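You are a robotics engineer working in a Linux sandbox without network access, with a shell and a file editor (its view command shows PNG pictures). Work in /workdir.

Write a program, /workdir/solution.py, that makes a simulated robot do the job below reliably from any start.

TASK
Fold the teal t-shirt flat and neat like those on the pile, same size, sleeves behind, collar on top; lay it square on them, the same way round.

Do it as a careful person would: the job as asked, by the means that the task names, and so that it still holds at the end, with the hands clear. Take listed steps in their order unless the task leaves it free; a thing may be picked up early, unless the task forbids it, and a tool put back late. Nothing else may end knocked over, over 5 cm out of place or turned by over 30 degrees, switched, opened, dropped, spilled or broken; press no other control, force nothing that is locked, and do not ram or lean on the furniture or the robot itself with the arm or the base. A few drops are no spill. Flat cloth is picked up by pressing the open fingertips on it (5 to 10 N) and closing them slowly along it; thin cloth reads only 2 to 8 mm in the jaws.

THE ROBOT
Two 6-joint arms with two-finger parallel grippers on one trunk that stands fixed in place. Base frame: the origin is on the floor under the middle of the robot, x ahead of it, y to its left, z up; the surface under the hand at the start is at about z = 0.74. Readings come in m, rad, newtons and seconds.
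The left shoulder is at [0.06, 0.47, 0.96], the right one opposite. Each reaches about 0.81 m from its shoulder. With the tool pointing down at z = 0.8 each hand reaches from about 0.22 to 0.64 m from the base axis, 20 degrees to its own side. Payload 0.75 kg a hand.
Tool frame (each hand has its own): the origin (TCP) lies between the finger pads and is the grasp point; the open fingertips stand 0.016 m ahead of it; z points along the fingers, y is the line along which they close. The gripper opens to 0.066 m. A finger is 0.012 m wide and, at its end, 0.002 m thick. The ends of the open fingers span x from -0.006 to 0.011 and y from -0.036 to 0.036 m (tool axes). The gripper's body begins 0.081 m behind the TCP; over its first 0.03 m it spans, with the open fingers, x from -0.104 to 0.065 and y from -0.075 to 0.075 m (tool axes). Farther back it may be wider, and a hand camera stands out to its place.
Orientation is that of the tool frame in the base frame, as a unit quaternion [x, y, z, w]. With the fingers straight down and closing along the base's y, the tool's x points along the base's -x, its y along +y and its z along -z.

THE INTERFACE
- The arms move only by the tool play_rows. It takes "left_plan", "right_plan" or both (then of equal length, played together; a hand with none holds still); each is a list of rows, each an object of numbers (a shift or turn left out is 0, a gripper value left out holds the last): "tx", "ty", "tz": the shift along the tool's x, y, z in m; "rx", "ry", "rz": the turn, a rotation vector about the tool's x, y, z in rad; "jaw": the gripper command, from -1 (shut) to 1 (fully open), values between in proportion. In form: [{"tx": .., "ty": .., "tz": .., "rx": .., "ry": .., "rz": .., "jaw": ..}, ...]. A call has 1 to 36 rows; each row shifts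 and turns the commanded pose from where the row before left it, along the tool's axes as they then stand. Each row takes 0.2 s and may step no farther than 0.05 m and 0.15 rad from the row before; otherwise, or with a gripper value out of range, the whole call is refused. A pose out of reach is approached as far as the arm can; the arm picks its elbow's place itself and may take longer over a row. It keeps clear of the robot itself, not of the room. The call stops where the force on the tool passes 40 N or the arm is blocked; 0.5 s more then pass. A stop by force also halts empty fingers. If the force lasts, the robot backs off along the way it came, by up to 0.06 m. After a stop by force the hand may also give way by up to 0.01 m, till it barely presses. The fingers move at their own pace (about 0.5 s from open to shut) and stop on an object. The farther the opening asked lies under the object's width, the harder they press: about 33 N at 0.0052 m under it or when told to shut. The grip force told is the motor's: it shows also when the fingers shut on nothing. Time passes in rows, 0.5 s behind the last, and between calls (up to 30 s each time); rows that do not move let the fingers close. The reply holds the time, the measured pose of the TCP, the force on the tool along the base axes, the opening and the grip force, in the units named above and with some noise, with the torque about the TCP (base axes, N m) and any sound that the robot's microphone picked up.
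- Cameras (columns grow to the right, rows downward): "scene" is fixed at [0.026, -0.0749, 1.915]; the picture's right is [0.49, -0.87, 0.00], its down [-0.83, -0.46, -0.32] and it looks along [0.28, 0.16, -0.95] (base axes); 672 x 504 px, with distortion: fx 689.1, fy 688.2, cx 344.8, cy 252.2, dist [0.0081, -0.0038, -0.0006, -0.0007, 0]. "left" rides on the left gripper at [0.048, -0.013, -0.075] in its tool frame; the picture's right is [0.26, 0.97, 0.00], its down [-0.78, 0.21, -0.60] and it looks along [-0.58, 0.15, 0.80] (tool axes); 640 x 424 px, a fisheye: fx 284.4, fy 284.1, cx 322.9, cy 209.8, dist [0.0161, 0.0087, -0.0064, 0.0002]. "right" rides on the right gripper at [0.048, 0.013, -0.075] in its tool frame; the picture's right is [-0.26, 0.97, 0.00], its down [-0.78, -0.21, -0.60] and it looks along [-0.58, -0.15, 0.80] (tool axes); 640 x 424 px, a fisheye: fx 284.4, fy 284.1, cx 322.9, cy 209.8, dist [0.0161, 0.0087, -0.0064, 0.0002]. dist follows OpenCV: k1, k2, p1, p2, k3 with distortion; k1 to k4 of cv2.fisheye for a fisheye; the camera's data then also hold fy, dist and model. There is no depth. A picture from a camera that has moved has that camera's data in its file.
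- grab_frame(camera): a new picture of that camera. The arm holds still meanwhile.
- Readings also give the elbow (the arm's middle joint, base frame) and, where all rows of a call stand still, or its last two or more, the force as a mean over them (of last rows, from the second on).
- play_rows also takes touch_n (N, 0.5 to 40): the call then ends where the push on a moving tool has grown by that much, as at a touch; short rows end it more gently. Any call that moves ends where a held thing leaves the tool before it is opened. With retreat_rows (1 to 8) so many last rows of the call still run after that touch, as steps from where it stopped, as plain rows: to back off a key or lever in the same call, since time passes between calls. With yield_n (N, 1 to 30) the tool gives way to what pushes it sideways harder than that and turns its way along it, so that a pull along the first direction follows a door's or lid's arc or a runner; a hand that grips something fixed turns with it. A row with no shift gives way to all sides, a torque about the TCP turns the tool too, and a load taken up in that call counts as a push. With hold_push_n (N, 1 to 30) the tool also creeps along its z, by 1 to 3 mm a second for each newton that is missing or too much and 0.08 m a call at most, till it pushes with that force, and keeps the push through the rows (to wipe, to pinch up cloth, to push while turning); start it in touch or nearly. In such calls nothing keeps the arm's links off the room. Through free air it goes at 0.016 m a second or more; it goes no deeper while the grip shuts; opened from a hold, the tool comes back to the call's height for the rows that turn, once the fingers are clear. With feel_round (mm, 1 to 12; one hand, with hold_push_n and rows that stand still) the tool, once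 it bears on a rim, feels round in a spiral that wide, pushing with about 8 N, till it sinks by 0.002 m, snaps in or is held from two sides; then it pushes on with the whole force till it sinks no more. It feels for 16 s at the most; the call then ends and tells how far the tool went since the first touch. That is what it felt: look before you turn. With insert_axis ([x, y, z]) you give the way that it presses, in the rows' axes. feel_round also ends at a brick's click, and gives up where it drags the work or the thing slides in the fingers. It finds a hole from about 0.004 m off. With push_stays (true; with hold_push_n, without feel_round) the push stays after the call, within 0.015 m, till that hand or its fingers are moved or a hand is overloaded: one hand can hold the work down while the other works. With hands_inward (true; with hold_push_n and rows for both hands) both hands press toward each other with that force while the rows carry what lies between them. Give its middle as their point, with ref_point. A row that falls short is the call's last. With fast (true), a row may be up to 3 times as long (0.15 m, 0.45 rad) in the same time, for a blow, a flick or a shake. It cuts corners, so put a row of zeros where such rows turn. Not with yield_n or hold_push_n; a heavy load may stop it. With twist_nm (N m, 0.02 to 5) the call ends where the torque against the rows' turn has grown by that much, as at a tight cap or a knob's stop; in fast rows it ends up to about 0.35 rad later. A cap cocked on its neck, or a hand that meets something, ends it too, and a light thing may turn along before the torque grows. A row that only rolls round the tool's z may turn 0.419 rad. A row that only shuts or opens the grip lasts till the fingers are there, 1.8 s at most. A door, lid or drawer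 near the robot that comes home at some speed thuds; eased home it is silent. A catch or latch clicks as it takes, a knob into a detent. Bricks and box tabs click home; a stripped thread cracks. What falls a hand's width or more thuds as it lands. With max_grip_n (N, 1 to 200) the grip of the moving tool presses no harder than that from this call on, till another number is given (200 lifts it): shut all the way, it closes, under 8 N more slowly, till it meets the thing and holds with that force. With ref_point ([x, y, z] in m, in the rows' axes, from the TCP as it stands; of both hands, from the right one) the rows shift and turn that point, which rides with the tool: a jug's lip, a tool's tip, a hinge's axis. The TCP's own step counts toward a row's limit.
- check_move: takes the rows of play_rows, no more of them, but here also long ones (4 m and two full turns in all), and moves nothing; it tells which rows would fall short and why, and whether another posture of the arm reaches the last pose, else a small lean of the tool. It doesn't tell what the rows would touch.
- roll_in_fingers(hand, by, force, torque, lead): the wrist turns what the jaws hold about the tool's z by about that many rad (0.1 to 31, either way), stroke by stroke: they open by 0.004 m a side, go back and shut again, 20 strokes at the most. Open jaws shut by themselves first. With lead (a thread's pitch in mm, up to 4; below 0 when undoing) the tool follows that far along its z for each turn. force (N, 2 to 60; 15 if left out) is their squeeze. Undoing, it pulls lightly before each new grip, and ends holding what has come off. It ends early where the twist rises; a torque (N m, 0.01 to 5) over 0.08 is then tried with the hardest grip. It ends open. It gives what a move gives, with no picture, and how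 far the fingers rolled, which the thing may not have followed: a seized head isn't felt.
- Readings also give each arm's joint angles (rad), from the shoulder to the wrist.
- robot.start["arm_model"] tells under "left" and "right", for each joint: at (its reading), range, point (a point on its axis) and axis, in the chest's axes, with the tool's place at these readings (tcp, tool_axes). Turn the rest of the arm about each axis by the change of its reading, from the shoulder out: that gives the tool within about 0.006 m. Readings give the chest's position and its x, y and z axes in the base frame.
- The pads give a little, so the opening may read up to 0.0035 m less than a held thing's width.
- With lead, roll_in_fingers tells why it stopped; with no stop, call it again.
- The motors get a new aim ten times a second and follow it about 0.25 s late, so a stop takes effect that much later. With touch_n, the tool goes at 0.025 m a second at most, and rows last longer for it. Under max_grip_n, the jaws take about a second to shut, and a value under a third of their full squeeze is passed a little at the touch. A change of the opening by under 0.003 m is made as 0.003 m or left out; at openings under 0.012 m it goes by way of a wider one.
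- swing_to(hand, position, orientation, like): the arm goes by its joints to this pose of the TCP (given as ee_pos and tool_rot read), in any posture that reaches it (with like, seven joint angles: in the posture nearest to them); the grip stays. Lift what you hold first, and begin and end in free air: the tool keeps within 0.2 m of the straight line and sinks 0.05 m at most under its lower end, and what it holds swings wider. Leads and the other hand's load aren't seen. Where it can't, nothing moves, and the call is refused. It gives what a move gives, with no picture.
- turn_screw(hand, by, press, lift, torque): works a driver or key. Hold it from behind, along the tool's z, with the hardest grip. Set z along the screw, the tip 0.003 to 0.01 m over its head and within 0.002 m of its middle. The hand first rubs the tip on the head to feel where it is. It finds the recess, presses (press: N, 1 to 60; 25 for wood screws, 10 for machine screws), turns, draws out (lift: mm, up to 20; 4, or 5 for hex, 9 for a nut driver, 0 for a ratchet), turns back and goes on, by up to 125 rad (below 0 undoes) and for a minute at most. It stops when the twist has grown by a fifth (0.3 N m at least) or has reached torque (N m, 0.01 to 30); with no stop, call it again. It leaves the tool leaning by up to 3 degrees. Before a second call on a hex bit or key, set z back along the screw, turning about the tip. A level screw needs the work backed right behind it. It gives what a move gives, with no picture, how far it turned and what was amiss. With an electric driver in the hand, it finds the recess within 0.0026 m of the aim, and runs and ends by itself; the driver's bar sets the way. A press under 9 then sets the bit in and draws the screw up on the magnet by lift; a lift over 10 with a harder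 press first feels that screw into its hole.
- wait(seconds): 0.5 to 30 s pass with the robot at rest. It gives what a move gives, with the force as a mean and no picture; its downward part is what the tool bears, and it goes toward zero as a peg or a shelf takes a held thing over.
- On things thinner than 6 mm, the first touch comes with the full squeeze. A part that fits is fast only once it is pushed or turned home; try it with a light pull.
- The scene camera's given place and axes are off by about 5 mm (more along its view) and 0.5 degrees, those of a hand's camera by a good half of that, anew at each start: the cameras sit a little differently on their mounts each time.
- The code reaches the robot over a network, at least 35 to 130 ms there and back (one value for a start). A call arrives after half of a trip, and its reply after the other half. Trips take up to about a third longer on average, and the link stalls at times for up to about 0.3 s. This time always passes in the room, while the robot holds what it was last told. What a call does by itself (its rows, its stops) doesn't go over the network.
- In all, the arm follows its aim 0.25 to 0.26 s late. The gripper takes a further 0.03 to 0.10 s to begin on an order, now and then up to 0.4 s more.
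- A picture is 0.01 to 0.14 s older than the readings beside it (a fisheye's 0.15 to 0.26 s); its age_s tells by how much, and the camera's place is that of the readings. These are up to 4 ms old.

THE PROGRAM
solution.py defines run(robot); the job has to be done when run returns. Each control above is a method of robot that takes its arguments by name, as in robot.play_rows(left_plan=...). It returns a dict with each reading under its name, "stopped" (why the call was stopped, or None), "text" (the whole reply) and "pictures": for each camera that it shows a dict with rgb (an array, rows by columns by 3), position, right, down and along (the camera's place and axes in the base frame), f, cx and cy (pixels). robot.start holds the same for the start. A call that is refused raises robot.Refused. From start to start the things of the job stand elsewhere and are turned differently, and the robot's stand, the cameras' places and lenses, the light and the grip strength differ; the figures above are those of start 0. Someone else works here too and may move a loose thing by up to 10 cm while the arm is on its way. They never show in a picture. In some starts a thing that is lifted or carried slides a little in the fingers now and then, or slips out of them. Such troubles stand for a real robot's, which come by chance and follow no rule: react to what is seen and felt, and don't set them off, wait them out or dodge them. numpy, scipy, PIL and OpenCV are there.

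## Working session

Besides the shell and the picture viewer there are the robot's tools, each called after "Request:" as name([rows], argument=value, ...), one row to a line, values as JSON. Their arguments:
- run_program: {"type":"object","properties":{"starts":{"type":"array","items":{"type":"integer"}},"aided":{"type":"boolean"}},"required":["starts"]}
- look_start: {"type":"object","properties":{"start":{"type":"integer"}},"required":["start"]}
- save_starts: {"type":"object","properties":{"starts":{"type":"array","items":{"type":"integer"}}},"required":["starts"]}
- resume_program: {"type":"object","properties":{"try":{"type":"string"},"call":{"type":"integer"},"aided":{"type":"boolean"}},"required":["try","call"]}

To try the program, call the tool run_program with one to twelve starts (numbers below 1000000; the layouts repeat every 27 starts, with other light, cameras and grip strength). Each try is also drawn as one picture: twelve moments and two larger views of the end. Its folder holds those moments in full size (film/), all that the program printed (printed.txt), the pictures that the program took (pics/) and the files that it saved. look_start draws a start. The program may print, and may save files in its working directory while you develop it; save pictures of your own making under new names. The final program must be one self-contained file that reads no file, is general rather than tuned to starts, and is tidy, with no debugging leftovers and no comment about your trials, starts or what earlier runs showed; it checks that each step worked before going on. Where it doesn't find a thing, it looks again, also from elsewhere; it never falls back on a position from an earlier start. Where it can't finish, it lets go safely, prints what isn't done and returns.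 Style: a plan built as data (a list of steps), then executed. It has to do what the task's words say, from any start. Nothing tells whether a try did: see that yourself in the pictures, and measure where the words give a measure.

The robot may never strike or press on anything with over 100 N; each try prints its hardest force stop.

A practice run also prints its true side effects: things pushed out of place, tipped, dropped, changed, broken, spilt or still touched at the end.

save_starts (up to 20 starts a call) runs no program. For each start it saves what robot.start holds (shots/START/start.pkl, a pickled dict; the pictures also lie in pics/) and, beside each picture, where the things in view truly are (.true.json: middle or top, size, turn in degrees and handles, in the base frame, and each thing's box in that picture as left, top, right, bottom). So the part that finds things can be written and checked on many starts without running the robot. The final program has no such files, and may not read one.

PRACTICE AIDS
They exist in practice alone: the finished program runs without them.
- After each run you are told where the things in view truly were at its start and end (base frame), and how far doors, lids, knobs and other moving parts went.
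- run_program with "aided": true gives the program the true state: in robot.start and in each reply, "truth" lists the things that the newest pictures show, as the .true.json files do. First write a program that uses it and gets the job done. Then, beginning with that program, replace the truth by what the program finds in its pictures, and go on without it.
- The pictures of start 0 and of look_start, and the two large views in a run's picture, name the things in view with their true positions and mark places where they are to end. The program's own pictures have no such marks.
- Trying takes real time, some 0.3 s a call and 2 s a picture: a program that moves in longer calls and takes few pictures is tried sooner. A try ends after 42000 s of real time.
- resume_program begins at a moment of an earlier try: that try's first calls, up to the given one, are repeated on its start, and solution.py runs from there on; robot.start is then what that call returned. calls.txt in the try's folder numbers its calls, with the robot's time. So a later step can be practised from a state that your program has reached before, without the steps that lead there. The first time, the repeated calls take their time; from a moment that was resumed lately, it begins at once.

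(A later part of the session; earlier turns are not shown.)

```bash
cd /workdir/dev && sed -n 331,640p job.py
```

```text
        self.pile = end
        say('pushed to', show(end))  # DEV
        self.find_pile(end.origin)
        pprobe(self, 'pile')  # DEV

    # ---- the steps

    def survey(self):
        """Find the open shirt, calibrate the arms and cameras on it, and find the pile."""
        rig = self.rig
        tag('survey')  # DEV
        rig.park()
        guesses = [np.r_[x, y, a, UNFOLDED] for x in (0.22, 0.32) for y in (-0.12, 0, 0.12) for a in (-0.2, 0.2)]
        views = [rig.look("scene")]
        shirt, met = fit_shirt(guesses, edge_points(views))
        if met.sum() < 60:
            views += [rig.view_from(h, (0.42, SIDE[h] * 0.1), 0.24, 0.0) for h in HANDS]
            shirt, met = fit_shirt(guesses, edge_points(views))
        if met.sum() < 60:
            raise Trouble("the open shirt was not found")
        frame = Frame(*shirt[:3])
        for stage in SURVEY:
            for hand in HANDS:
                views += [rig.view_from(hand, frame.to_base((u, SIDE[hand] * v)), height,
                                        SIDE[hand] * heading * DEG, tilt * DEG)
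                          for (u, v), height, heading, tilt in stage]
            rig.park()
            frame, miss = calibrate(rig, views, frame)
        self.shirt, around = np.r_[frame.numbers(), UNFOLDED], [rig.look(c) for c in ("scene", *HANDS)]
        moved = fit_shirt([self.shirt], edge_points(around[:1]))[0] - self.shirt
        say('calibrated', show(frame), miss, moved[:3])  # DEV
        if miss > 0.0015 or np.linalg.norm(moved[:2]) > 0.005:
            raise Trouble("the pictures of the shirt do not agree")
        near = other_cloth(around, self.shirt)
        if near is None:
            around += [rig.view_from(h, (0.55, SIDE[h] * 0.45), 0.24, 0.0) for h in HANDS]
            near = other_cloth(around, self.shirt)
        if near is None:
            raise Trouble("the pile was not found")
        self.pile_hand = "left" if near[1] > 0 else "right"
        self.find_pile(near)
        rig.park()

    def make_room(self):
        """Slide the pile aside if it lies where the shirt is to be folded."""
        side = SIDE[self.pile_hand]
        lacking = ROOM - (side * self.pile.to_base(FOLDED)[:, 1]).min()
        if lacking > 0.012:
            self.slide_pile(Frame(*(self.pile.origin + (0, side * lacking)), self.pile.heading), (0.012, 15 * DEG))
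            self.rig.park()

    def straighten(self, side, within):
        """Slide the shirt with both hands to where this side of it can be taken."""
        goal = Frame(HEM_X, -SIDE[side] * ASIDE, 0)
        between = (0.2, 0) if self.is_open(OTHER[side]) else (0.24, SIDE[side] * 0.05)
        for _ in range(3):
            if self.frame.lies_at(goal, within, 5 * within):
                return
            self.slide_shirt({h: np.add(between, (0, SIDE[h] * 0.095)) for h in HANDS}, [goal],
                             {h: -SIDE[h] * 35 * DEG for h in HANDS}, 5.0)
        if not self.frame.lies_at(goal, 0.025, 7 * DEG):
            raise Trouble("the shirt does not slide into place")

    def is_open(self, side):
        return self.width_at(0)[side] > 0.2

    def fold_side(self, by_pile, cuff_slack, within):
        """Take a cuff and the hem's corner, and fold that side over the shirt's back."""
        side = self.pile_hand if by_pile else OTHER[self.pile_hand]
        if self.is_open(side):
            self.straighten(side, within)
            self.turn_side_over(side, cuff_slack)
        if np.abs(self.shirt[WIDTHS[side]] - HALF_WIDTH).max() > 0.025:
            raise Trouble(f"the {side} side is not folded to the pile's width")

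    def turn_side_over(self, side, cuff_slack):
        rig, frame, sign, cuff, corner = self.rig, self.frame, SIDE[side], side, OTHER[side]
        spots = {cuff: np.multiply(CUFF_GRIP, (1, sign)), corner: np.multiply(CORNER_GRIP, (1, sign))}
        headings = {cuff: -sign * 2 * DEG, corner: sign * 45 * DEG}
        openings, slack, arch = {cuff: 0.03, corner: 0.04}, {cuff: cuff_slack, corner: 0.007}, {cuff: 0.8, corner: 1.1}
        self.pinch({h: (frame.to_base(spots[h]), frame.heading + headings[h] + sign * np.pi / 2,
                        frame.heading + headings[h], openings[h]) for h in HANDS},
                   force=6.0, thickness=0.002, lead=-0.002)

        goal = Frame(HEM_X, sign * ASIDE, 0)
        tag('drag')  # DEV
        self.carry({h: [changed(rig.at[h], xy=now.to_base(spots[h]), height=0.014, push=0, heading=now.heading + headings[h])
                        for now in stages(frame, [goal])] for h in HANDS}, 0.08, back=lambda at: {h: [at[h]] for h in HANDS})
        now = self.follow(goal, (0.01, 0.01, 0.05), lambda u, v: sign * v < 0.04)
        self.aim = self.shirt.copy()
        self.aim[WIDTHS[side]] = HALF_WIDTH

        arcs = {h: [] for h in HANDS}
        for hand in HANDS:
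            start, (u, v), hinge = rig.at[hand], spots[hand], sign * (HALF_WIDTH + slack[hand])
            for share in np.arange(1, 13) / 12:
                p = changed(start, xy=now.to_base((u, hinge + (v - hinge) * np.cos(np.pi * share))),
                            height=arch[hand] * abs(v - hinge) * np.sin(np.pi * share) + 0.012 + 0.004 * share,
                            lean=start[LEAN] * (1 - share))
                if hand == corner:
                    p[HEADING] -= sign * 70 * DEG * share
                    p[LEAN] += unit(now.heading + sign * 70 * DEG) * 35 * DEG * share
                arcs[hand].append(p)
        tag('arc')  # DEV
        self.carry(arcs, 0.12, 0.55)
        self.release({cuff: -sign * now.axes[1] * 0.02, corner: -sign * now.axes[1] * 0.001}, 0.022, 0.004)
        probe(self, 'open')  # DEV
        self.measure(self.aim)

    def fold_in_half(self):
        """Take the shoulders with both hands and lay them on the hem."""
        if self.shirt[BEGIN] < 0:
            hand, goal = OTHER[self.pile_hand], Frame(NEAR_HEM_X + LENGTH / 2 - 0.005, 0, 0)
            for _ in range(2):
                if not self.middle().lies_at(goal, 0.018, 6 * DEG):
                    self.slide_shirt({hand: (-0.02, 0)}, [goal], {hand: 0.0}, 5.0)
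            self.turn_shoulders_over()
        if abs(self.shirt[BEGIN] - HALF_FOLD) > 0.025:
            raise Trouble("the shirt is not folded to the pile's length")

    def turn_shoulders_over(self):
        rig, frame, width = self.rig, self.frame, self.width_at(0.33)
        grip, lands, top, low, splay, back = 0.305, 0.021, 0.155, 0.042, 22 * DEG, 20 * DEG
        low, back = V.get('low', low), V.get('back', back)  # DEV
        self.pinch({h: (frame.to_base((grip, SIDE[h] * (width[h] - 0.028))), frame.heading + SIDE[h] * splay,
                        frame.heading + SIDE[h] * (splay - np.pi / 2), 0.054) for h in HANDS},
                   force=5.0, thickness=0.003, tilt=25 * DEG, lead=0.006)
        across = {h: frame.to_own(rig.measured(h)[XY])[1] + SIDE[h] * 0.003 for h in HANDS}

        def held(hand, place, height, share):
            """The hands lean apart so that their bodies keep clear, and turn over with the cloth."""
            heading = place.heading + SIDE[hand] * (splay * (1 - 2 * share) - np.pi / 2)
            lean = unit(heading) * 31 * DEG + place.axes[0] * back * share ** 2
            return pose(place.to_base((0, across[hand])), height, heading, lean, 0)

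        above = Frame(*frame.to_base((grip, 0)), frame.heading)

        def laid_back(at):
            drawn = Frame(*frame.to_base((grip + 0.07 * (at["left"][Z] / top) ** 2, 0)), frame.heading)
            return {h: [held(h, above, at[h][Z], 0), held(h, drawn, 0.02, 0)] for h in HANDS}

        tag('lift')  # DEV
        self.carry({h: [held(h, above, 0.015, 0), held(h, above, top, 0.3)] for h in HANDS}, 0.1, back=laid_back)
        now = self.follow(Frame(*frame.to_base((0.08, 0)), frame.heading), (0.04, 0.005, 0.02),
                          lambda u, v: (u < 0.12) & (np.abs(v) < 0.14))
        probe(self, 'lift')  # DEV
        hem = self.width_at(0)
        goal = Frame(*now.to_base((lands, (hem["left"] - hem["right"] - width["left"] + width["right"]) / 2)), now.heading)
        self.aim = np.r_[goal.to_base((grip, 0)), goal.heading + SIDE[self.pile_hand] * np.pi,
                         self.shirt[WIDTHS["right"]], self.shirt[WIDTHS["left"]], HALF_FOLD]
        tag('lay')  # DEV
        self.carry({h: [held(h, above.toward(goal, np.sin(a)), low + (top - low) * np.cos(a), 0.3 + 0.7 * np.sin(a))
                        for a in np.linspace(0, 90, 9)[1:] * DEG] for h in HANDS}, 0.1, 0.4, laid_back)
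        self.release({h: unit(now.heading + SIDE[h] * (np.pi - splay)) * 0.02 for h in HANDS}, 0.03, 0.0)
        self.measure(self.aim)
        probe(self, 'half')  # DEV

    def turn_round(self):
        """Turn the folded shirt so that its collar lies away from the robot, and slide it out."""
        hand = OTHER[self.pile_hand]
        goal = Frame(PACKET_X, SIDE[hand] * 0.01, 0)
        for _ in range(3):
            if self.middle().lies_at(goal, 0.02, 7 * DEG):
                probe(self, 'round')  # DEV
                return
            heading = self.frame.heading
            turning = [Frame(0.45, SIDE[hand] * 0.08, a) for a in (heading, 0)] if abs(heading) > 30 * DEG else []
            self.slide_shirt({hand: (0, 0)}, turning + [goal], {hand: -SIDE[hand] * 25 * DEG}, 5.0)
        raise Trouble("the folded shirt does not slide into place")

    def before_shirt(self):
        """The place for the pile in line with the folded shirt, between it and the robot."""
        shirt = self.middle()
        return Frame(*shirt.to_base((FOLDED[0, 0] - GAP - (LENGTH - self.shirt[BEGIN]) / 2, 0)), shirt.heading)

    def fetch_pile(self):
        """Draw the pile in front of the folded shirt."""
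        self.find_pile(self.pile.origin)
        goal = self.before_shirt()
        say('goal', show(goal))  # DEV
        self.slide_pile(goal, (0.014, 5 * DEG), goal.origin + (0, SIDE[self.pile_hand] * 0.22))
        self.rig.park()

    def trailing_offset(self):
        """How far to the left of the pile's middle the far end of the held shirt lies."""
        sides = []
        for hand in HANDS:
            u, v = self.pile.to_own(edge_points([self.rig.look(hand)], base=TABLE + PILE_HEIGHT + 0.012)).T
            out = SIDE[hand] * v[(u > 0.03) & (u < 0.12)]
            sides.append(out[(out > 0.04) & (out < 0.14)])
        say('trailing', [(len(s), len(s) and round(np.percentile(s, 75) * 1000)) for s in sides])  # DEV
        return (np.percentile(sides[0], 75) - np.percentile(sides[1], 75)) / 2 if min(map(len, sides)) > 5 else 0.0

    def lay_on_pile(self):
        """Take the fold with both hands, lift it until the collar end just brushes the pile, and lay the shirt down."""
        if not self.pile.lies_at(self.before_shirt(), 0.025, 9 * DEG):
            self.fetch_pile()
        pile, middle, tilt, inset, apart = self.pile, self.middle(), 16 * DEG, 0.019, 0.054
        grip = inset - (LENGTH - self.shirt[BEGIN]) / 2
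        self.pinch({h: (middle.to_base((grip, SIDE[h] * apart)), middle.heading + np.pi,
                        middle.heading + SIDE[h] * np.pi / 2, inset + 0.016) for h in HANDS},
                   force=6.0, thickness=0.004, tilt=-tilt, roll=5 * DEG, lead=0.002)

        def held(place, steps, aside=0.0, skew=0.0):
            frames = [(Frame(*place.to_base((u, aside)), place.heading + skew), height) for u, height in steps]
            return {h: [pose(f.to_base((0, SIDE[h] * apart)), PILE_HEIGHT + height, f.heading + SIDE[h] * np.pi / 2,
                             -SIDE[h] * f.axes[1] * tilt, 0) for f, height in frames] for h in HANDS}

        tag('lift')  # DEV
        self.carry(held(middle, [(grip, -0.02), (grip - 0.01, 0.04)]), 0.1)
        self.rig.trim(HANDS)
        tag('lay')  # DEV
        top = inset - 2 * grip - 0.02
        self.carry(held(pile, [(0.125, 0.08), (0.105, top - 0.017), (0.08, top), (0.05, top), (0.025, top - 0.014),
                               (0.0, 0.1), (grip + 0.036, 0.062)]), 0.05, 0.0)
        aside = skew = 0.0
        for steps in ([(grip + 0.014, 0.042)], [(grip + 0.004, 0.034), (grip, 0.018)]):
            pprobe(self, 'held')  # DEV
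            offset = np.clip(self.trailing_offset(), -0.02, 0.02)
            aside, skew = aside - 0.2 * offset, skew - 7.0 * offset
            self.carry(held(pile, steps, aside, skew), 0.022, 0.0)
        self.trailing_offset(); pprobe(self, 'held')  # DEV
        self.release({h: -pile.axes[0] * 0.015 for h in HANDS}, 0.026, 0.004)
        self.laid = Frame(0, 0, 0)

    def check_stack(self):
        """See that the shirt lies on the pile, the same way round, and that the two have one outline."""
        pile, shirt = self.pile, self.find_folded(self.pile.origin, STACK_HEIGHT)
        self.laid = Frame(*pile.to_own(shirt.origin), shirt.heading - pile.heading)
        view = self.rig.view_from(self.pile_hand, pile.origin, 0.24, pile.heading)
        outline = pile.to_own(edge_points([view], STACK_HEIGHT - 0.01))
        outline = outline[np.abs(outline).max(1) < 0.2]
        if len(outline) < 30:
            raise Trouble("the outline of the pile does not show")
        size = np.ptp(np.percentile(outline, (2, 98), axis=0), axis=0)
        say('laid', show(self.laid), size)  # DEV
        pprobe(self, 'laid')  # DEV
        if not shirt.lies_at(pile, 0.028, 14 * DEG) or np.any(size > PILE_SIZE + 0.035):
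            raise Trouble("the shirt does not lie square on the pile")

    def return_pile(self):
        """Push the pile back to where it lay: with the far hand until the near one can get behind it."""
        hand, home = self.pile_hand, self.home or self.pile
        if SIDE[hand] * self.pile.origin[1] < 0.15 and self.home is not None:
            heading = -SIDE[hand] * np.clip(-SIDE[hand] * home.heading, -10 * DEG, 25 * DEG)
            self.push_pile(OTHER[hand], Frame(0.355, SIDE[hand] * 0.21, heading))
        if SIDE[hand] * self.pile.to_own(home.origin)[1] > 0.06:
            self.push_pile(hand, home)
        self.slide_pile(home, (0.025, 15 * DEG))
        tag('end'); [self.rig.view_from(self.pile_hand, self.pile.origin, 0.24, self.pile.heading + a * DEG) for a in (0, -70, 70)]; pprobe(self, 'laid')  # DEV
        self.rig.park()


# ---------------------------------------------------------------- the plan

PLAN = [
    ("find the shirt and the pile", Job.survey, {}),
    ("make room for the folding", Job.make_room, {}),
    ("fold the side by the pile", Job.fold_side, {"by_pile": True, "cuff_slack": 0.016, "within": 0.014}),
    ("fold the other side", Job.fold_side, {"by_pile": False, "cuff_slack": 0.010, "within": 0.025}),
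    ("fold the shirt in half", Job.fold_in_half, {}),
    ("turn it the pile's way round", Job.turn_round, {}),
    ("bring the pile up to it", Job.fetch_pile, {}),
    ("lay it on the pile", Job.lay_on_pile, {}),
    ("have it lie square", Job.check_stack, {}),
    ("put the pile back in its place", Job.return_pile, {}),
]
ATTEMPTS = 3


def carry_out(job, name, action, arguments):
    """Do one step; where it goes wrong, let go, look again and repeat it. Tells whether it was done."""
    for attempt in range(ATTEMPTS):
        say('=====', name, attempt)  # DEV
        try:
            if attempt:
                job.let_go()
                job.look_again()
            job.aim = None
            action(job, **arguments)
            save(job, action.__name__ + str(arguments.get('by_pile', '')))  # DEV
            return True
        except (Trouble, job.rig.robot.Refused) as trouble:
            print(f"Trying to {name}: {trouble}.")
            say('TROUBLE', trouble)  # DEV
    return False


def run(robot):
    job, undone = Job(robot), list(PLAN)
    variant(robot)  # DEV
    while undone and carry_out(job, *undone[0]):
        undone.pop(0)
    if not undone:
        print("The shirt lies folded on the pile.")
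        return
    carry_out(job, "let go", Job.let_go, {})
    if carry_out(job, *PLAN[-1]):
        undone.pop()
    carry_out(job, "let go", Job.let_go, {})
    print("Not done: " + ("; ".join(name for name, _, _ in undone) or "nothing") + ".")
```

```bash
cd /workdir/dev && cat devlib.py build.py e31.py e33.py var.sh; ls ../runs | tail -30
```

```text
import time, pickle, os, sys
np.set_printoptions(precision=3, suppress=True, linewidth=220)
T0=time.time(); TAG=['']; NP=[0]; LOGF=open('log.txt','w',buffering=1)
def say(*a): print(*a,file=LOGF)
def _note(s,hands,short):
    L=s.reading
    for h in hands:
        m=s.measured(h); d=m-s.at[h]
        say(f"{TAG[0]:8s} t={L['clock']:.0f}/{time.time()-T0:.0f} {h[0]} xy={m[:2]} h={m[2]*1000:.1f} a={np.degrees(m[3:6]).round(0)} d={(d[:3]*1000).round(1)} F={L[h+'_contact_force']} w={m[6]*1000:.1f} g={L[h+'_grip_force']:.0f}")
    extra=[l for l in L['text'].split('\n') if not l.startswith(('left_','right_','clock','chest','pictures','truth','left joints','right joints','stops so'))]
    if extra: say('     |',' | '.join(extra)[:400])
def _keep(s,view):
    NP[0]+=1; view.tag=TAG[0]; view.at={h:s.at[h].copy() for h in HANDS}
    pickle.dump(view.__dict__,open(f'v{NP[0]:03d}_{TAG[0]}_{view.name}.pkl','wb'))
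Rig.note=_note; Rig.keep=_keep
def tag(t): TAG[0]=t
def truth(rig,name=''):
    r=rig.robot.grab_frame(camera='scene')
    v=View('scene',r['pictures']['scene']); v.position,v.axes=rig.place(v); tag(name); rig.keep(v)
    for t in r.get('truth',[]):
        if t['name']=='teal t-shirt':
            say('   TRUTH',name,{k:v for k,v in t.items() if k not in('box','name','corners')})
            o=np.array(t['own_corners']); h=(o[0]+o[1])/2; d=np.array(t['neck'])-h; say('   TRUE FRAME',h[:2],np.degrees(np.arctan2(d[1],d[0])).round(1))
            return t
def which(robot):
    p=np.array(robot.start['pictures']['scene']['position'])
    return min(STARTS,key=lambda i:np.linalg.norm(p-STARTS[i]))
def snap(rig,name,**more):
    """state for resuming"""
    pickle.dump(dict(errors=rig.errors,mount=rig.mount,command=rig.command,at=rig.at,chain={h:c.__dict__ for h,c in rig.chain.items()},clock=rig.reading['clock'],**more),open(f'snap_{name}.pkl','wb'))
    say('SNAP',name,rig.reading['clock'])
def show(f): return f'({f.origin[0]:.3f},{f.origin[1]:.3f},{np.degrees(f.heading):.1f})'
def restore(robot):
    import base64
    S=pickle.loads(base64.b64decode(SNAP)); rig=Rig.__new__(Rig); rig.robot=robot
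    rig.errors,rig.mount,rig.command,rig.at=S['errors'],S['mount'],S['command'],S['at']; rig.chain={}
    for h,d in S['chain'].items(): rig.chain[h]=Chain.__new__(Chain); rig.chain[h].__dict__=d
    rig.reading=robot.wait(seconds=0.5)
    return rig,S
PEEK={"hang","lay","laid"}; TRIES=1
def peek(job,name,cams):
    if name in PEEK:
        t=TAG[0]; tag(name)
        for c in cams: job.rig.look(c)
        tag(t)
def watch(job,k):
    rig=job.rig; t=TAG[0]; tag('watch')
    if k==0: rig.move({'left':pose((0.42,0.27),0.10,-90*DEG,unit(-90*DEG)*45*DEG)})
    else: rig.move({'left':rig.leaned('left',pose((0.36,max(-0.1,job.pile.origin[1]+0.3)),0.12,-80*DEG,unit(-70*DEG)*50*DEG))})
    tag(t)
def save(job,name):
    snap(job.rig,name,shirt=job.shirt,pile=job.pile and job.pile.numbers(),carrier=job.pile_hand,home=job.home and job.home.numbers(),laid=job.laid and job.laid.numbers())
def load_job(robot):
    job=Job.__new__(Job); job.rig,S=restore(robot); job.shirt=S['shirt']; job.pile=Frame(*S['pile']); job.pile_hand=S['carrier']; job.aim=None
    job.home,job.laid=(Frame(*S[k]) if S.get(k) is not None else None for k in ('home','laid'))
    return job
def execute(job,plan):
    import traceback
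    for name,step,kw in plan:
        for attempt in range(TRIES):
            say('=====',name,attempt,kw)
            try:
                if attempt: job.look_again()
                job.aim=None; step(job,**kw); break
            except (Trouble,job.rig.robot.Refused) as e:
                say('TROUBLE',e); print('TROUBLE',name,e); job.let_go()
            except Exception:
                say(traceback.format_exc()); raise
        else: return
        save(job,name)

def probe(job,name):
    r=job.rig.robot.grab_frame(camera='scene')
    for t in r.get('truth',[]):
        if t['name']=='teal t-shirt':
            P=np.array(t['own_corners']+[t['neck']]); Q=np.c_[job.frame.to_own(P[:,:2]),P[:,2]-0.74]
            say('PROBE',name,' '.join('(%d,%d,%d)'%tuple(q*1000) for q in Q),'top',round((t['top_z']-0.74)*1000))

def pprobe(job,name):
    r=job.rig.robot.grab_frame(camera='right'); T=r.get('truth',[])
    ps=[t for t in T if t['name'].startswith('folded')]
    F=job.pile
    if ps:
        t=max(ps,key=lambda t:t['centre'][2]); F=Frame(*t['centre'][:2],np.radians(t['yaw']+90))
    low=' '.join('low(%d,%d,%d)'%(*(F.to_own(t['centre'][:2])*1000),t['yaw']+90-np.degrees(F.heading)) for t in sorted(ps,key=lambda t:t['centre'][2])[:-1])
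    for t in T:
        if t['name']=='teal t-shirt':
            P=np.array(t['own_corners']+[t['neck'],t['centre']]); Q=np.c_[F.to_own(P[:,:2]),P[:,2]-0.78]
            say('PPROBE',name,show(F),low,' '.join('(%d,%d,%d)'%tuple(q*1000) for q in Q),'top',round((t['top_z']-0.78)*1000))

import sys,glob,pickle,os,base64
st={}
for d in glob.glob('/workdir/shots/*'):
    st[int(os.path.basename(d))]=[round(float(x),4) for x in pickle.load(open(d+'/start.pkl','rb'))['pictures']['scene']['position']]
fs=[f for f in sys.argv[1:] if f.endswith('.py')]; sn=[f for f in sys.argv[1:] if f.endswith('.pkl')]
open('/workdir/solution.py','w').write(''.join(open('/workdir/dev/'+f).read() for f in fs)+f'\nSTARTS={st}\n'+(f'SNAP={base64.b64encode(open(sn[0],"rb").read())}\n' if sn else ''))


V={}
def variant(robot):
    st=which(robot); W={'B':{},'L':dict(low=0.032),'K':dict(back=10*DEG)}
    w={2:'B',5:'L',6:'K',8:'B',10:'L',11:'K',13:'B',15:'L',16:'K',17:'B',19:'L',20:'K'}[st]
    V.update(W[w]); say('VARIANT',w)


V={}
def run(robot):
    job=load_job(robot); V.update(VAR)
    if VAR.get('home'): job.home=Frame(*VAR['home'][:2],VAR['home'][2]*DEG)
    for name,action,kw in PLAN[VAR.get('first',7):VAR.get('last',99)]:
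        if not carry_out(job,name,action,kw): break
#!/bin/bash
# var.sh eN.py snap 'dict(...)'
cd /workdir/dev && python3 build.py core.py rig.py devlib.py job.py $1 $2 && echo "VAR=$3" >> /workdir/solution.py && python3 -c "import ast;ast.parse(open('/workdir/solution.py').read())"
041_start26
041_start3
041_start4
041_start7
041_start9
042_start0
043_start0
044_start0
045_start0
046_start0
047_start0
048_start0
049_start10
049_start11
049_start13
049_start15
049_start16
049_start17
049_start19
049_start2
049_start20
049_start5
049_start6
049_start8
050_start8
051_start8
052_start8
053_start8
054_start8
055_start8
```

```bash
cd /workdir/runs && grep -nE '^(=====|VARI|PPROBE|PROBE|TROUB|found|folded|laid|trailing|follow|again|push|disc|SNAP)' 049_start17/log.txt | head -60; ls 049_start17 | head -120; tail -30 049_start17/calls.txt
```

```text
1:VARIANT B
2:===== find the shirt and the pile 0
46:folded (0.450,-0.364,-10.0)
49:SNAP survey 93.6
50:===== make room for the folding 0
52:disc [ 0.001 -0.004]
64:folded (0.452,-0.377,-11.1)
65:PPROBE pile (0.453,-0.375,-11.0) low(-2,-15,-3) (-249,182,-38) (-340,436,-35) (-112,598,-37) (30,204,-37) (27,426,-38) (-123,371,-38) top -31
68:SNAP make_room 117.2
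69:===== fold the side by the pile 0
93:found (0.301,0.027,0.4) [300. 300. 300. 300. -10.] 440 587 stray 0
109:follow (0.296,-0.034,1.1) (0.305,-0.035,0.0) 150 164
115:TROUBLE the cloth slipped from a hand
116:===== fold the side by the pile 1
129:folded (0.452,-0.376,-10.9)
136:found (0.294,-0.033,0.2) [300. 300. 124. 148. -10.] 497 569 stray 0
137:TROUBLE the right side is not folded to the pile's width
138:===== fold the side by the pile 2
145:folded (0.452,-0.377,-11.3)
152:found (0.294,-0.033,0.4) [300. 300. 124. 152. -10.] 463 560 stray 0
153:TROUBLE the right side is not folded to the pile's width
154:===== let go 0
157:SNAP let_go 226.6
158:===== put the pile back in its place 0
165:PPROBE laid (0.453,-0.375,-11.0) low(-2,-15,-3) (-183,187,-25) (-245,433,-30) (3,564,-37) (33,259,-12) (114,371,-38) (-42,345,-37) top -9
168:SNAP return_pile 242.9
169:===== let go 0
172:SNAP let_go 243.8
calls.txt
film
film.png
log.txt
pics
printed.txt
snap_let_go.pkl
snap_make_room.pkl
snap_return_pile.pkl
snap_survey.pkl
solution.py
v001_survey_scene.pkl
v002_survey_left.pkl
v003_survey_left.pkl
v004_survey_right.pkl
v005_survey_right.pkl
v006_survey_left.pkl
v007_survey_left.pkl
v008_survey_left.pkl
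v009_survey_left.pkl
v010_survey_left.pkl
v011_survey_left.pkl
v012_survey_right.pkl
v013_survey_right.pkl
v014_survey_right.pkl
v015_survey_right.pkl
v016_survey_right.pkl
v017_survey_right.pkl
v018_survey_scene.pkl
v019_survey_left.pkl
v020_survey_right.pkl
v021_pile_right.pkl
v022_pile_right.pkl
v023_over_right.pkl
v024_pile_right.pkl
v025_pile_right.pkl
v026_over_left.pkl
v027_over_right.pkl
v028_look_left.pkl
v029_look_right.pkl
v030_look_scene.pkl
v031_over_left.pkl
v032_over_right.pkl
v033_drag_scene.pkl
v034_drag_left.pkl
v035_drag_right.pkl
v036_pile_right.pkl
v037_pile_right.pkl
v038_look_left.pkl
v039_look_right.pkl
v040_look_scene.pkl
v041_pile_right.pkl
v042_pile_right.pkl
v043_look_left.pkl
v044_look_right.pkl
v045_look_scene.pkl
v046_end_right.pkl
v047_end_right.pkl
v048_end_right.pkl
137 202.6 s play_rows
138 202.8 s grab_frame
139 205.2 s play_rows
140 206.9 s play_rows
141 208.0 s wait
142 208.1 s grab_frame
143 211.2 s play_rows
144 212.4 s wait
145 212.5 s grab_frame
146 215.9 s play_rows
147 217.0 s wait
148 217.2 s grab_frame
149 220.6 s play_rows
150 221.7 s wait
151 221.9 s grab_frame
152 224.7 s play_rows
153 224.9 s grab_frame
154 226.6 s play_rows
155 228.7 s play_rows
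156 229.9 s wait
157 230.0 s grab_frame
158 233.1 s play_rows
159 234.2 s wait
160 234.4 s grab_frame
161 239.8 s play_rows
162 241.0 s wait
163 241.1 s grab_frame
164 241.2 s grab_frame
165 242.9 s play_rows
166 243.8 s play_rows
```

```bash
cd /workdir/runs && cat ../dev/vm.py; cat ../dev/lk.py; cat ../dev/endv.py; grep -E '^(=====|push|folded|PPROBE|laid|disc|shove|TROUB)' 055_start8/log.txt
```

```text
"""vm.py COLS [crop=x0,x1,y0,y1] files: montage of saved views; scene views are drawn top-down"""
import sys,pickle,cv2,numpy as np,os
sys.path.insert(0,'/workdir/dev')
from core import View
cols=int(sys.argv[1]); fs=sys.argv[2:]; crop=(0.17,0.72,-0.3,0.3); z=0.745; W=1500//cols
while '=' in fs[0]:
    k,v=fs.pop(0).split('=')
    if k=='crop': crop=tuple(map(float,v.split(',')))
    if k=='z': z=float(v)
    if k=='w': W=int(v)
ims=[]
for f in fs:
    orth=f.endswith(':o'); f=f[:-2] if orth else f
    raw=f.endswith(':r'); f=f[:-2] if raw else f
    if f.endswith('.png'): im=cv2.imread(f); im=cv2.resize(im,(W,int(im.shape[0]*W/im.shape[1])),interpolation=cv2.INTER_AREA)
    else:
        v=View.__new__(View); v.__dict__=pickle.load(open(f,'rb'))
        if (v.name=='scene' or orth) and not raw:
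            res=(crop[3]-crop[2])/W; X,Y=np.meshgrid(np.arange(crop[1],crop[0],-res),crop[3]-np.arange(W)*res,indexing='ij')
            m=v.pixels(np.stack([X,Y,X*0+z],-1)).astype(np.float32); im=cv2.remap(v.rgb[:,:,::-1].copy(),m[...,0],m[...,1],cv2.INTER_CUBIC)
            for k in np.arange(-1,1,0.1):
                r=int((crop[1]-k)/res); c=int((crop[3]-k)/res)
                cv2.line(im,(0,r),(8,r),(0,0,255)); cv2.putText(im,'%.1f'%k,(9,r+4),0,0.35,(0,0,255)); cv2.line(im,(c,im.shape[0]-8),(c,im.shape[0]),(0,0,255)); cv2.putText(im,'%.1f'%k,(c-10,im.shape[0]-10),0,0.35,(0,0,255))
        else: im=cv2.resize(v.rgb[:,:,::-1],(W,int(v.rgb.shape[0]*W/v.rgb.shape[1])),interpolation=cv2.INTER_AREA)
    im=np.ascontiguousarray(im); cv2.putText(im,os.path.dirname(f).split('/')[-1][4:]+' '+os.path.basename(f)[:-4],(5,14),0,0.45,(0,0,255),1); ims.append(im)
while len(ims)%cols: ims.append(ims[0]*0)
rows=[]
for i in range(0,len(ims),cols):
    h=max(x.shape[0] for x in ims[i:i+cols]); rows.append(np.hstack([np.pad(x,((0,h-x.shape[0]),(0,0),(0,0))) for x in ims[i:i+cols]]))
cv2.imwrite('/workdir/pics/m.png',np.vstack(rows))
"""lk.py STEP CAM crop z dirs: ortho view of the last look picture of a step"""
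import sys,glob,os,subprocess,pickle,re
step,cam,crop,z,cols=sys.argv[1:6]; fs=[]
for d in sys.argv[6:]:
    s=f'{d}/snap_{step}.pkl'
    if not os.path.exists(s): continue
    clock=pickle.load(open(s,'rb'))['clock']
    n=0
    for l in open(d+'/calls.txt'):
        w=l.split()
        if len(w)>3 and w[0].isdigit() and float(w[1])<=clock+0.6 and w[3]=='grab_frame': n+=1
    c=[f for f in sorted(glob.glob(f'{d}/v*_look_{cam}.pkl')) if os.path.getmtime(f)<=os.path.getmtime(s)+1e9]
    L=open(d+'/log.txt').read(); k=L[:L.index('SNAP '+step)].count('\nfound'); fs.append(c[k-1]+':o')
subprocess.run(['python3','/workdir/dev/vm.py',cols,'crop='+crop,'z='+z]+fs)
"""endv.py which dirs: top views of the end in the true pile frame (which: indices like 012)"""
exec(open('/workdir/dev/pl.py').read().replace("open('core","open('/workdir/dev/core").replace("open('rig","open('/workdir/dev/rig").split("if __name__")[0])
ims=[]; N=6
for d in sys.argv[2:]:
    l=[x for x in open(d+'/log.txt') if x.startswith('PPROBE laid')]
    if not l: continue
    x,y,a=eval(l[-1].split()[2]); F=Frame(x,y,np.radians(a)); fs=sorted(glob.glob(d+'/v*_end_right.pkl'))[-3:] or sorted(glob.glob(d+'/v*_mid_right.pkl'))[-3:]
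    for k in sys.argv[1]:
        im=rect(lv(fs[int(k)]),F,0.797,res=0.00085)[:294,:294].copy(); P=((0.125-FOLDED[:,::-1])/0.00085).astype(np.int32); cv2.polylines(im,[P],True,(0,0,255),1); cv2.putText(im,d.split('/')[-1],(3,14),0,0.5,(0,0,255)); ims.append(im)
while len(ims)%N: ims.append(ims[0]*0)
cv2.imwrite('/workdir/pics/e.png',np.vstack([np.hstack(ims[i:i+N]) for i in range(0,len(ims),N)]))
===== lay it on the pile 0
disc [ 0.004 -0.004]
PPROBE held (0.372,0.033,-5.0) low(-2,-13,-3) (83,57,11) (87,-37,14) (49,-68,10) (63,0,5) (103,-2,1) (21,0,26) top 78
PPROBE held (0.372,0.033,-5.0) low(-2,-13,-3) (70,61,11) (78,-34,15) (39,-66,10) (54,1,5) (92,1,3) (6,1,20) top 59
PPROBE held (0.372,0.033,-5.0) low(-2,-13,-3) (63,61,11) (69,-37,16) (32,-67,9) (47,1,6) (83,0,7) (-3,0,13) top 37
===== have it lie square 0
folded (0.379,0.020,-7.5)
laid (0.005,-0.007,-2.2) [0.19  0.186]
PPROBE laid (0.372,0.033,-5.0) low(-2,-13,-3) (63,61,10) (70,-35,15) (32,-66,11) (47,1,6) (84,2,5) (-3,1,13) top 38
===== put the pile back in its place 0
push     t=425/276 l xy=[0.38  0.145] h=9.3 a=[-95.  -3. -24.] d=[-1.3  1.4 -2.7] F=[-1.0, 1.1, 2.3] w=66.0 g=0
push     t=426/277 l xy=[0.381 0.145] h=-0.6 a=[-95.  -2. -24.] d=[-0.8  0.9 -0.6] F=[-1.1, 1.2, 3.5] w=65.7 g=0
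push     t=428/283 l xy=[0.381 0.116] h=-0.1 a=[-95.  -2. -24.] d=[ 1.9  0.8 -0.1] F=[-3.9, 2.8, 1.7] w=66.0 g=0
push     t=432/322 l xy=[ 0.374 -0.099] h=-1.4 a=[-99.  -4. -24.] d=[ 4.3  0.7 -1.4] F=[0.0, -0.9, 1.5] w=66.0 g=0
pushed to (0.355,-0.210,-10.0)
folded (0.355,-0.200,-19.9)
PPROBE pile (0.350,-0.189,-16.0) low(1,-7,0) (64,58,10) (69,-35,15) (31,-66,11) (46,0,5) (83,1,5) (-3,1,13) top 37
push     t=449/336 r xy=[ 0.356 -0.069] h=12.0 a=[ 72.  -7. -23.] d=[ 1.5  1.7 -0. ] F=[-3.8, -6.9, 1.5] w=66.0 g=0
push     t=450/337 r xy=[ 0.358 -0.067] h=2.7 a=[ 72.  -7. -23.] d=[3.  3.4 2.7] F=[-2.3, -3.3, 2.1] w=66.0 g=0
push     t=452/341 r xy=[ 0.349 -0.097] h=-1.8 a=[ 72.  -7. -23.] d=[ 3.5  0.6 -1.8] F=[5.7, 9.5, -2.7] w=66.0 g=0
push     t=456/374 r xy=[ 0.379 -0.251] h=-0.5 a=[ 58. -13. -20.] d=[ 3.4  2.5 -0.5] F=[-3.7, -3.9, 2.1] w=66.0 g=0
pushed to (0.346,-0.367,-32.0)
folded (0.311,-0.340,-38.8)
PPROBE pile (0.307,-0.329,-38.0) low(-3,1,2) (64,59,10) (69,-35,15) (32,-67,11) (46,0,5) (83,1,5) (-3,1,13) top 37
disc [ 0.004 -0.019]
shove    t=480/483 r xy=[ 0.441 -0.381] h=45.3 a=[-21.  -1.   0.] d=[-2.6  7.2 -2.5] F=[-8.2, 1.1, 11.6] w=65.3 g=0
shove    t=481/507 r xy=[ 0.446 -0.385] h=46.9 a=[-22.  -0.   0.] d=[ 1.7  2.6 -0.9] F=[3.3, 1.4, 6.6] w=65.7 g=0
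folded (0.433,-0.395,-35.2)
PPROBE pile (0.424,-0.380,-34.0) low(-3,0,2) (70,67,10) (70,-34,13) (33,-65,11) (59,8,6) (91,8,-1) (3,5,12) top 40
PPROBE laid (0.424,-0.380,-34.0) low(-3,0,2) (70,67,10) (70,-34,13) (33,-65,11) (59,8,6) (91,8,-1) (3,5,12) top 40
```

```bash
cd /workdir/runs && sed -n 69,137p 049_start17/log.txt | cut -c1-200; python3 ../dev/vm.py 3 crop=0.2,0.75,-0.35,0.25 049_start17/v030_look_scene.pkl 049_start17/v040_look_scene.pkl 049_start17/v039_look_right.pkl:o 049_start17/v032_over_right.pkl 049_start17/v035_drag_right.pkl 049_start17/v039_look_right.pkl
```

```text
===== fold the side by the pile 0
over     t=121/111 l xy=[0.404 0.109] h=88.5 a=[-26.  -0.  -0.] d=[-0.2 -1.1  0.5] F=[-4.2, 4.7, -0.8] w=65.9 g=0
over     t=121/111 r xy=[ 0.432 -0.079] h=85.7 a=[44.  0. -1.] d=[-1.3 -1.7 -2.3] F=[-5.2, -7.2, 0.2] w=65.9 g=0
hover 299 299 299 [-0.8 -0. ]
over     t=125/115 l xy=[0.404 0.111] h=39.0 a=[-26.   0.   0.] d=[-0.4  0.9  2. ] F=[1.2, -0.1, 2.0] w=65.9 g=0
over     t=125/115 r xy=[ 0.433 -0.077] h=38.0 a=[44. -0. -0.] d=[-0.8  1.1  1. ] F=[1.0, 2.2, 3.4] w=65.9 g=0
down     t=126/116 l xy=[0.403 0.111] h=10.1 a=[-26.  -0.   0.] d=[-0.6  1.2 -0.9] F=[0.2, -0.2, 1.7] w=65.9 g=0
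down     t=126/116 r xy=[ 0.433 -0.078] h=9.8 a=[44. -0. -0.] d=[-0.7 -0.3 -1.2] F=[0.2, -1.3, 1.5] w=65.9 g=0
down     t=128/134 l xy=[0.403 0.111] h=1.1 a=[-26.  -0.   0.] d=[-0.7  0.7 -1.9] F=[-5.0, 4.6, 13.7] w=65.5 g=0
down     t=128/134 r xy=[ 0.433 -0.079] h=0.3 a=[44. -0. -0.] d=[-0.6 -0.9 -2.7] F=[3.6, 4.4, 12.8] w=65.9 g=0
down     t=129/147 l xy=[0.404 0.11 ] h=1.6 a=[-26.  -0.   0.] d=[-0.2  0.2  0.5] F=[-1.1, 2.5, 14.2] w=65.5 g=0
down     t=129/147 r xy=[ 0.433 -0.078] h=1.4 a=[44. -0.  0.] d=[-0.3 -0.6  1.1] F=[1.8, 1.5, 15.2] w=65.9 g=0
shove    t=131/182 l xy=[0.499 0.121] h=1.1 a=[-36.  -0.  -0.] d=[-5.8 -8.8  0. ] F=[-7.1, 3.8, 10.0] w=65.9 g=0
shove    t=131/182 r xy=[ 0.501 -0.056] h=1.2 a=[35.  6.  5.] d=[-4.4  4.2  0.8] F=[1.3, 3.2, 10.6] w=65.9 g=0
shove    t=133/216 l xy=[0.503 0.124] h=1.1 a=[-35.  -0.  -0.] d=[-2.2 -5.6  0. ] F=[-7.8, 5.3, 3.5] w=65.9 g=0
shove    t=133/216 r xy=[ 0.503 -0.056] h=0.9 a=[35.  6.  5.] d=[-2.4  3.6  0.6] F=[6.2, 6.4, 7.1] w=65.9 g=0
up       t=134/227 l xy=[0.506 0.129] h=107.4 a=[-35.  -0.  -0.] d=[ 1.5 -1.4 -3.7] F=[0.1, 0.6, -3.4] w=65.9 g=0
up       t=134/227 r xy=[ 0.501 -0.063] h=106.9 a=[35.  6.  4.] d=[ 0.1 -0.3 -3.5] F=[2.1, 1.9, -3.2] w=65.9 g=0
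look     t=138/229 l xy=[0.496 0.157] h=216.4 a=[-80.  -0.   0.] d=[ 0.3  0.5 -3.6] F=[1.1, -0.9, -2.1] w=65.9 g=0
look     t=138/229 r xy=[ 0.322 -0.441] h=196.2 a=[30. -0.  1.] d=[ 1.7 -0.9 -3.8] F=[4.9, 1.2, -1.0] w=65.9 g=0
look     t=143/233 r xy=[ 0.496 -0.089] h=217.3 a=[80.  8.  7.] d=[ 0.1 -1.9 -2.7] F=[-9.0, -7.6, -3.4] w=65.9 g=0
look     t=143/233 l xy=[0.322 0.439] h=195.5 a=[-30.  -0.  -1.] d=[ 1.8 -0.9 -4.5] F=[4.1, 0.9, 1.3] w=65.9 g=0
look     t=148/236 l xy=[0.321 0.44 ] h=195.2 a=[-30.  -0.  -0.] d=[ 1.2 -0.5 -4.8] F=[3.6, 0.1, 0.1] w=65.9 g=0
look     t=148/236 r xy=[ 0.319 -0.439] h=198.5 a=[30. -0.  1.] d=[-0.9  0.5 -1.5] F=[5.0, 1.2, 0.0] w=65.9 g=0
found (0.301,0.027,0.4) [300. 300. 300. 300. -10.] 440 587 stray 0
over     t=154/242 l xy=[ 0.29  -0.091] h=79.9 a=[-45.  12.  -7.] d=[-0.2  0.3 -4.7] F=[-2.6, 9.9, 0.5] w=65.9 g=0
over     t=154/242 r xy=[ 0.564 -0.189] h=83.8 a=[ 3. -0.  3.] d=[ 0.3 -1.1 -3.1] F=[-9.3, -5.0, 0.5] w=65.9 g=0
hover 162 120 204 [2.3 5.4]
over     t=158/246 l xy=[ 0.307 -0.094] h=34.9 a=[-45.  12.  -7.] d=[ 2.5  0.8 -0.1] F=[-3.7, 8.9, 0.9] w=39.8 g=0
over     t=158/246 r xy=[ 0.555 -0.177] h=35.0 a=[ 2. -0.  3.] d=[-1.2  0.1 -1. ] F=[-2.8, -2.0, 1.8] w=29.6 g=0
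down     t=159/249 l xy=[ 0.309 -0.099] h=9.9 a=[-45.  12.  -7.] d=[-1.  -0.7  0.1] F=[-3.9, 8.9, 1.2] w=39.8 g=0
down     t=159/249 r xy=[ 0.554 -0.178] h=8.0 a=[ 2. -1.  3.] d=[-1.9 -1.9 -1.9] F=[-7.1, -4.2, 1.9] w=29.6 g=0
down     t=161/264 l xy=[ 0.311 -0.1  ] h=0.5 a=[-45.  12.  -8.] d=[-0.5 -1.4 -1.5] F=[-4.9, 9.8, 9.8] w=39.8 g=0
down     t=161/264 r xy=[ 0.557 -0.175] h=1.0 a=[ 3. -0.  3.] d=[ 0.9  0.3 -1. ] F=[4.7, 2.3, 9.1] w=29.6 g=0
down     t=162/274 l xy=[ 0.311 -0.101] h=1.1 a=[-45.  12.  -8.] d=[-0.3 -1.9  0.6] F=[-4.9, 8.7, 10.0] w=39.8 g=0
down     t=162/274 r xy=[ 0.556 -0.175] h=0.4 a=[ 3. -0.  3.] d=[ 0.3  0.2 -0.6] F=[-1.7, -0.2, 9.9] w=29.6 g=0
close    t=164/297 l xy=[ 0.317 -0.091] h=2.0 a=[-45.  12.  -8.] d=[-7.1 -4.4  2.6] F=[2.9, -10.2, 3.6] w=2.3 g=6
close    t=164/297 r xy=[ 0.558 -0.169] h=1.3 a=[ 2. -0.  3.] d=[ 2.  -6.5  1.1] F=[-7.9, -5.8, 8.3] w=2.3 g=6
drag     t=166/329 l xy=[ 0.323 -0.148] h=11.8 a=[-45.  18. -21.] d=[-1.6  1.3 -2.2] F=[-2.0, 6.6, 2.2] w=2.0 g=7
drag     t=166/329 r xy=[ 0.568 -0.234] h=12.9 a=[ 2. -0.  3.] d=[ 2.1 -1.8 -1.1] F=[11.1, 4.1, -3.1] w=2.3 g=6
follow (0.296,-0.034,1.1) (0.305,-0.035,0.0) 150 164
arc      t=172/444 l xy=[ 0.318 -0.112] h=49.5 a=[ -7.  15. -28.] d=[  0.7 -28.3  33.5] F=[-0.4, 0.4, 0.8] w=2.0 g=6
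arc      t=172/444 r xy=[ 0.556 -0.106] h=95.4 a=[2. 7. 6.] d=[ -0.7 -92.1  79.4] F=[-3.6, -3.5, -1.1] w=0.4 g=0
     | stopped in row 11 (right hand): the held thing left the tool; the commanded pose is now the measured one
arc      t=174/467 l xy=[ 0.324 -0.151] h=16.6 a=[-45.  18. -21.] d=[-0.5 -1.6  2.6] F=[-4.4, 9.7, 1.8] w=2.0 g=6
arc      t=174/467 r xy=[ 0.567 -0.23 ] h=17.9 a=[2. 0. 3.] d=[1.4 1.9 3.9] F=[1.2, 0.3, 2.6] w=0.4 g=0
TROUBLE the cloth slipped from a hand
===== fold the side by the pile 1
arc      t=175/475 l xy=[ 0.325 -0.15 ] h=16.2 a=[-45.  18. -21.] d=[-0.1 -0.4 -1.8] F=[4.2, -12.0, -3.0] w=2.0 g=6
arc      t=175/475 r xy=[ 0.563 -0.231] h=16.6 a=[ 2. -1.  3.] d=[-2.4  1.3 -1.4] F=[1.5, 1.7, -1.8] w=0.4 g=0
arc      t=176/484 l xy=[ 0.326 -0.149] h=16.4 a=[-45.  18. -21.] d=[ 1.1  0.6 -1.6] F=[3.9, -9.0, -3.4] w=30.0 g=0
arc      t=176/484 r xy=[ 0.563 -0.231] h=16.6 a=[ 2. -1.  3.] d=[-2.4  1.3 -1.4] F=[2.0, 1.8, -3.3] w=30.4 g=0
up       t=178/490 l xy=[ 0.313 -0.134] h=127.9 a=[-45.  18. -21.] d=[ 0.1  0.4 -0.1] F=[3.6, -11.4, -1.8] w=30.0 g=0
up       t=178/490 r xy=[ 0.565 -0.233] h=129.1 a=[ 2. -0.  3.] d=[-0.3  0.8  1.1] F=[0.6, 0.5, -2.7] w=30.4 g=0
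up       t=183/493 l xy=[0.32  0.437] h=199.1 a=[-30.  -0.  -1.] d=[-0.  -3.  -0.9] F=[1.3, -0.9, -3.2] w=65.9 g=0
up       t=183/493 r xy=[ 0.32 -0.44] h=198.5 a=[30. -0.  1.] d=[-0.2 -0.4 -1.5] F=[6.0, 1.4, -0.1] w=65.9 g=0
pile     t=185/494 r xy=[ 0.399 -0.378] h=219.8 a=[ 0.  0. -0.] d=[ 0.  -1.6 -0.2] F=[-4.3, -1.6, -2.0] w=65.9 g=0
pile     t=185/494 l xy=[0.321 0.442] h=200.2 a=[-30.   0.   0.] d=[0.8 2.  0.2] F=[1.0, -0.6, -3.1] w=65.9 g=0
pile     t=189/497 r xy=[ 0.433 -0.426] h=222.4 a=[70.  0. -0.] d=[-1.   0.9  2.4] F=[-5.8, 0.4, -2.0] w=65.9 g=0
pile     t=189/497 l xy=[0.321 0.442] h=200.8 a=[-30.   0.   0.] d=[1.  2.  0.8] F=[1.4, -0.1, -3.4] w=65.9 g=0
folded (0.452,-0.376,-10.9)
look     t=194/501 l xy=[0.486 0.094] h=214.6 a=[-80.   7.  -5.] d=[-1.7  2.5 -5.4] F=[-6.0, 5.9, -2.6] w=65.9 g=0
look     t=194/501 r xy=[ 0.321 -0.44 ] h=201.7 a=[30. -0.  0.] d=[1.2 0.  1.7] F=[5.6, -0.3, 0.3] w=65.9 g=0
look     t=198/505 r xy=[ 0.485 -0.15 ] h=219.0 a=[80.  0. -1.] d=[-2.2  2.  -1. ] F=[-7.6, -6.0, -3.1] w=65.9 g=0
look     t=198/505 l xy=[0.319 0.442] h=199.4 a=[-30.  -0.   0.] d=[-1.2  2.2 -0.6] F=[4.1, -0.7, 0.0] w=65.9 g=0
look     t=203/508 l xy=[0.317 0.442] h=199.0 a=[-30.  -0.   0.] d=[-2.7  2.4 -1. ] F=[3.6, 0.2, -0.5] w=65.9 g=0
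look     t=203/508 r xy=[ 0.319 -0.439] h=201.8 a=[30.  0. -0.] d=[-0.5  1.2  1.8] F=[4.3, 0.8, 0.5] w=65.9 g=0
found (0.294,-0.033,0.2) [300. 300. 124. 148. -10.] 497 569 stray 0
TROUBLE the right side is not folded to the pile's width
```

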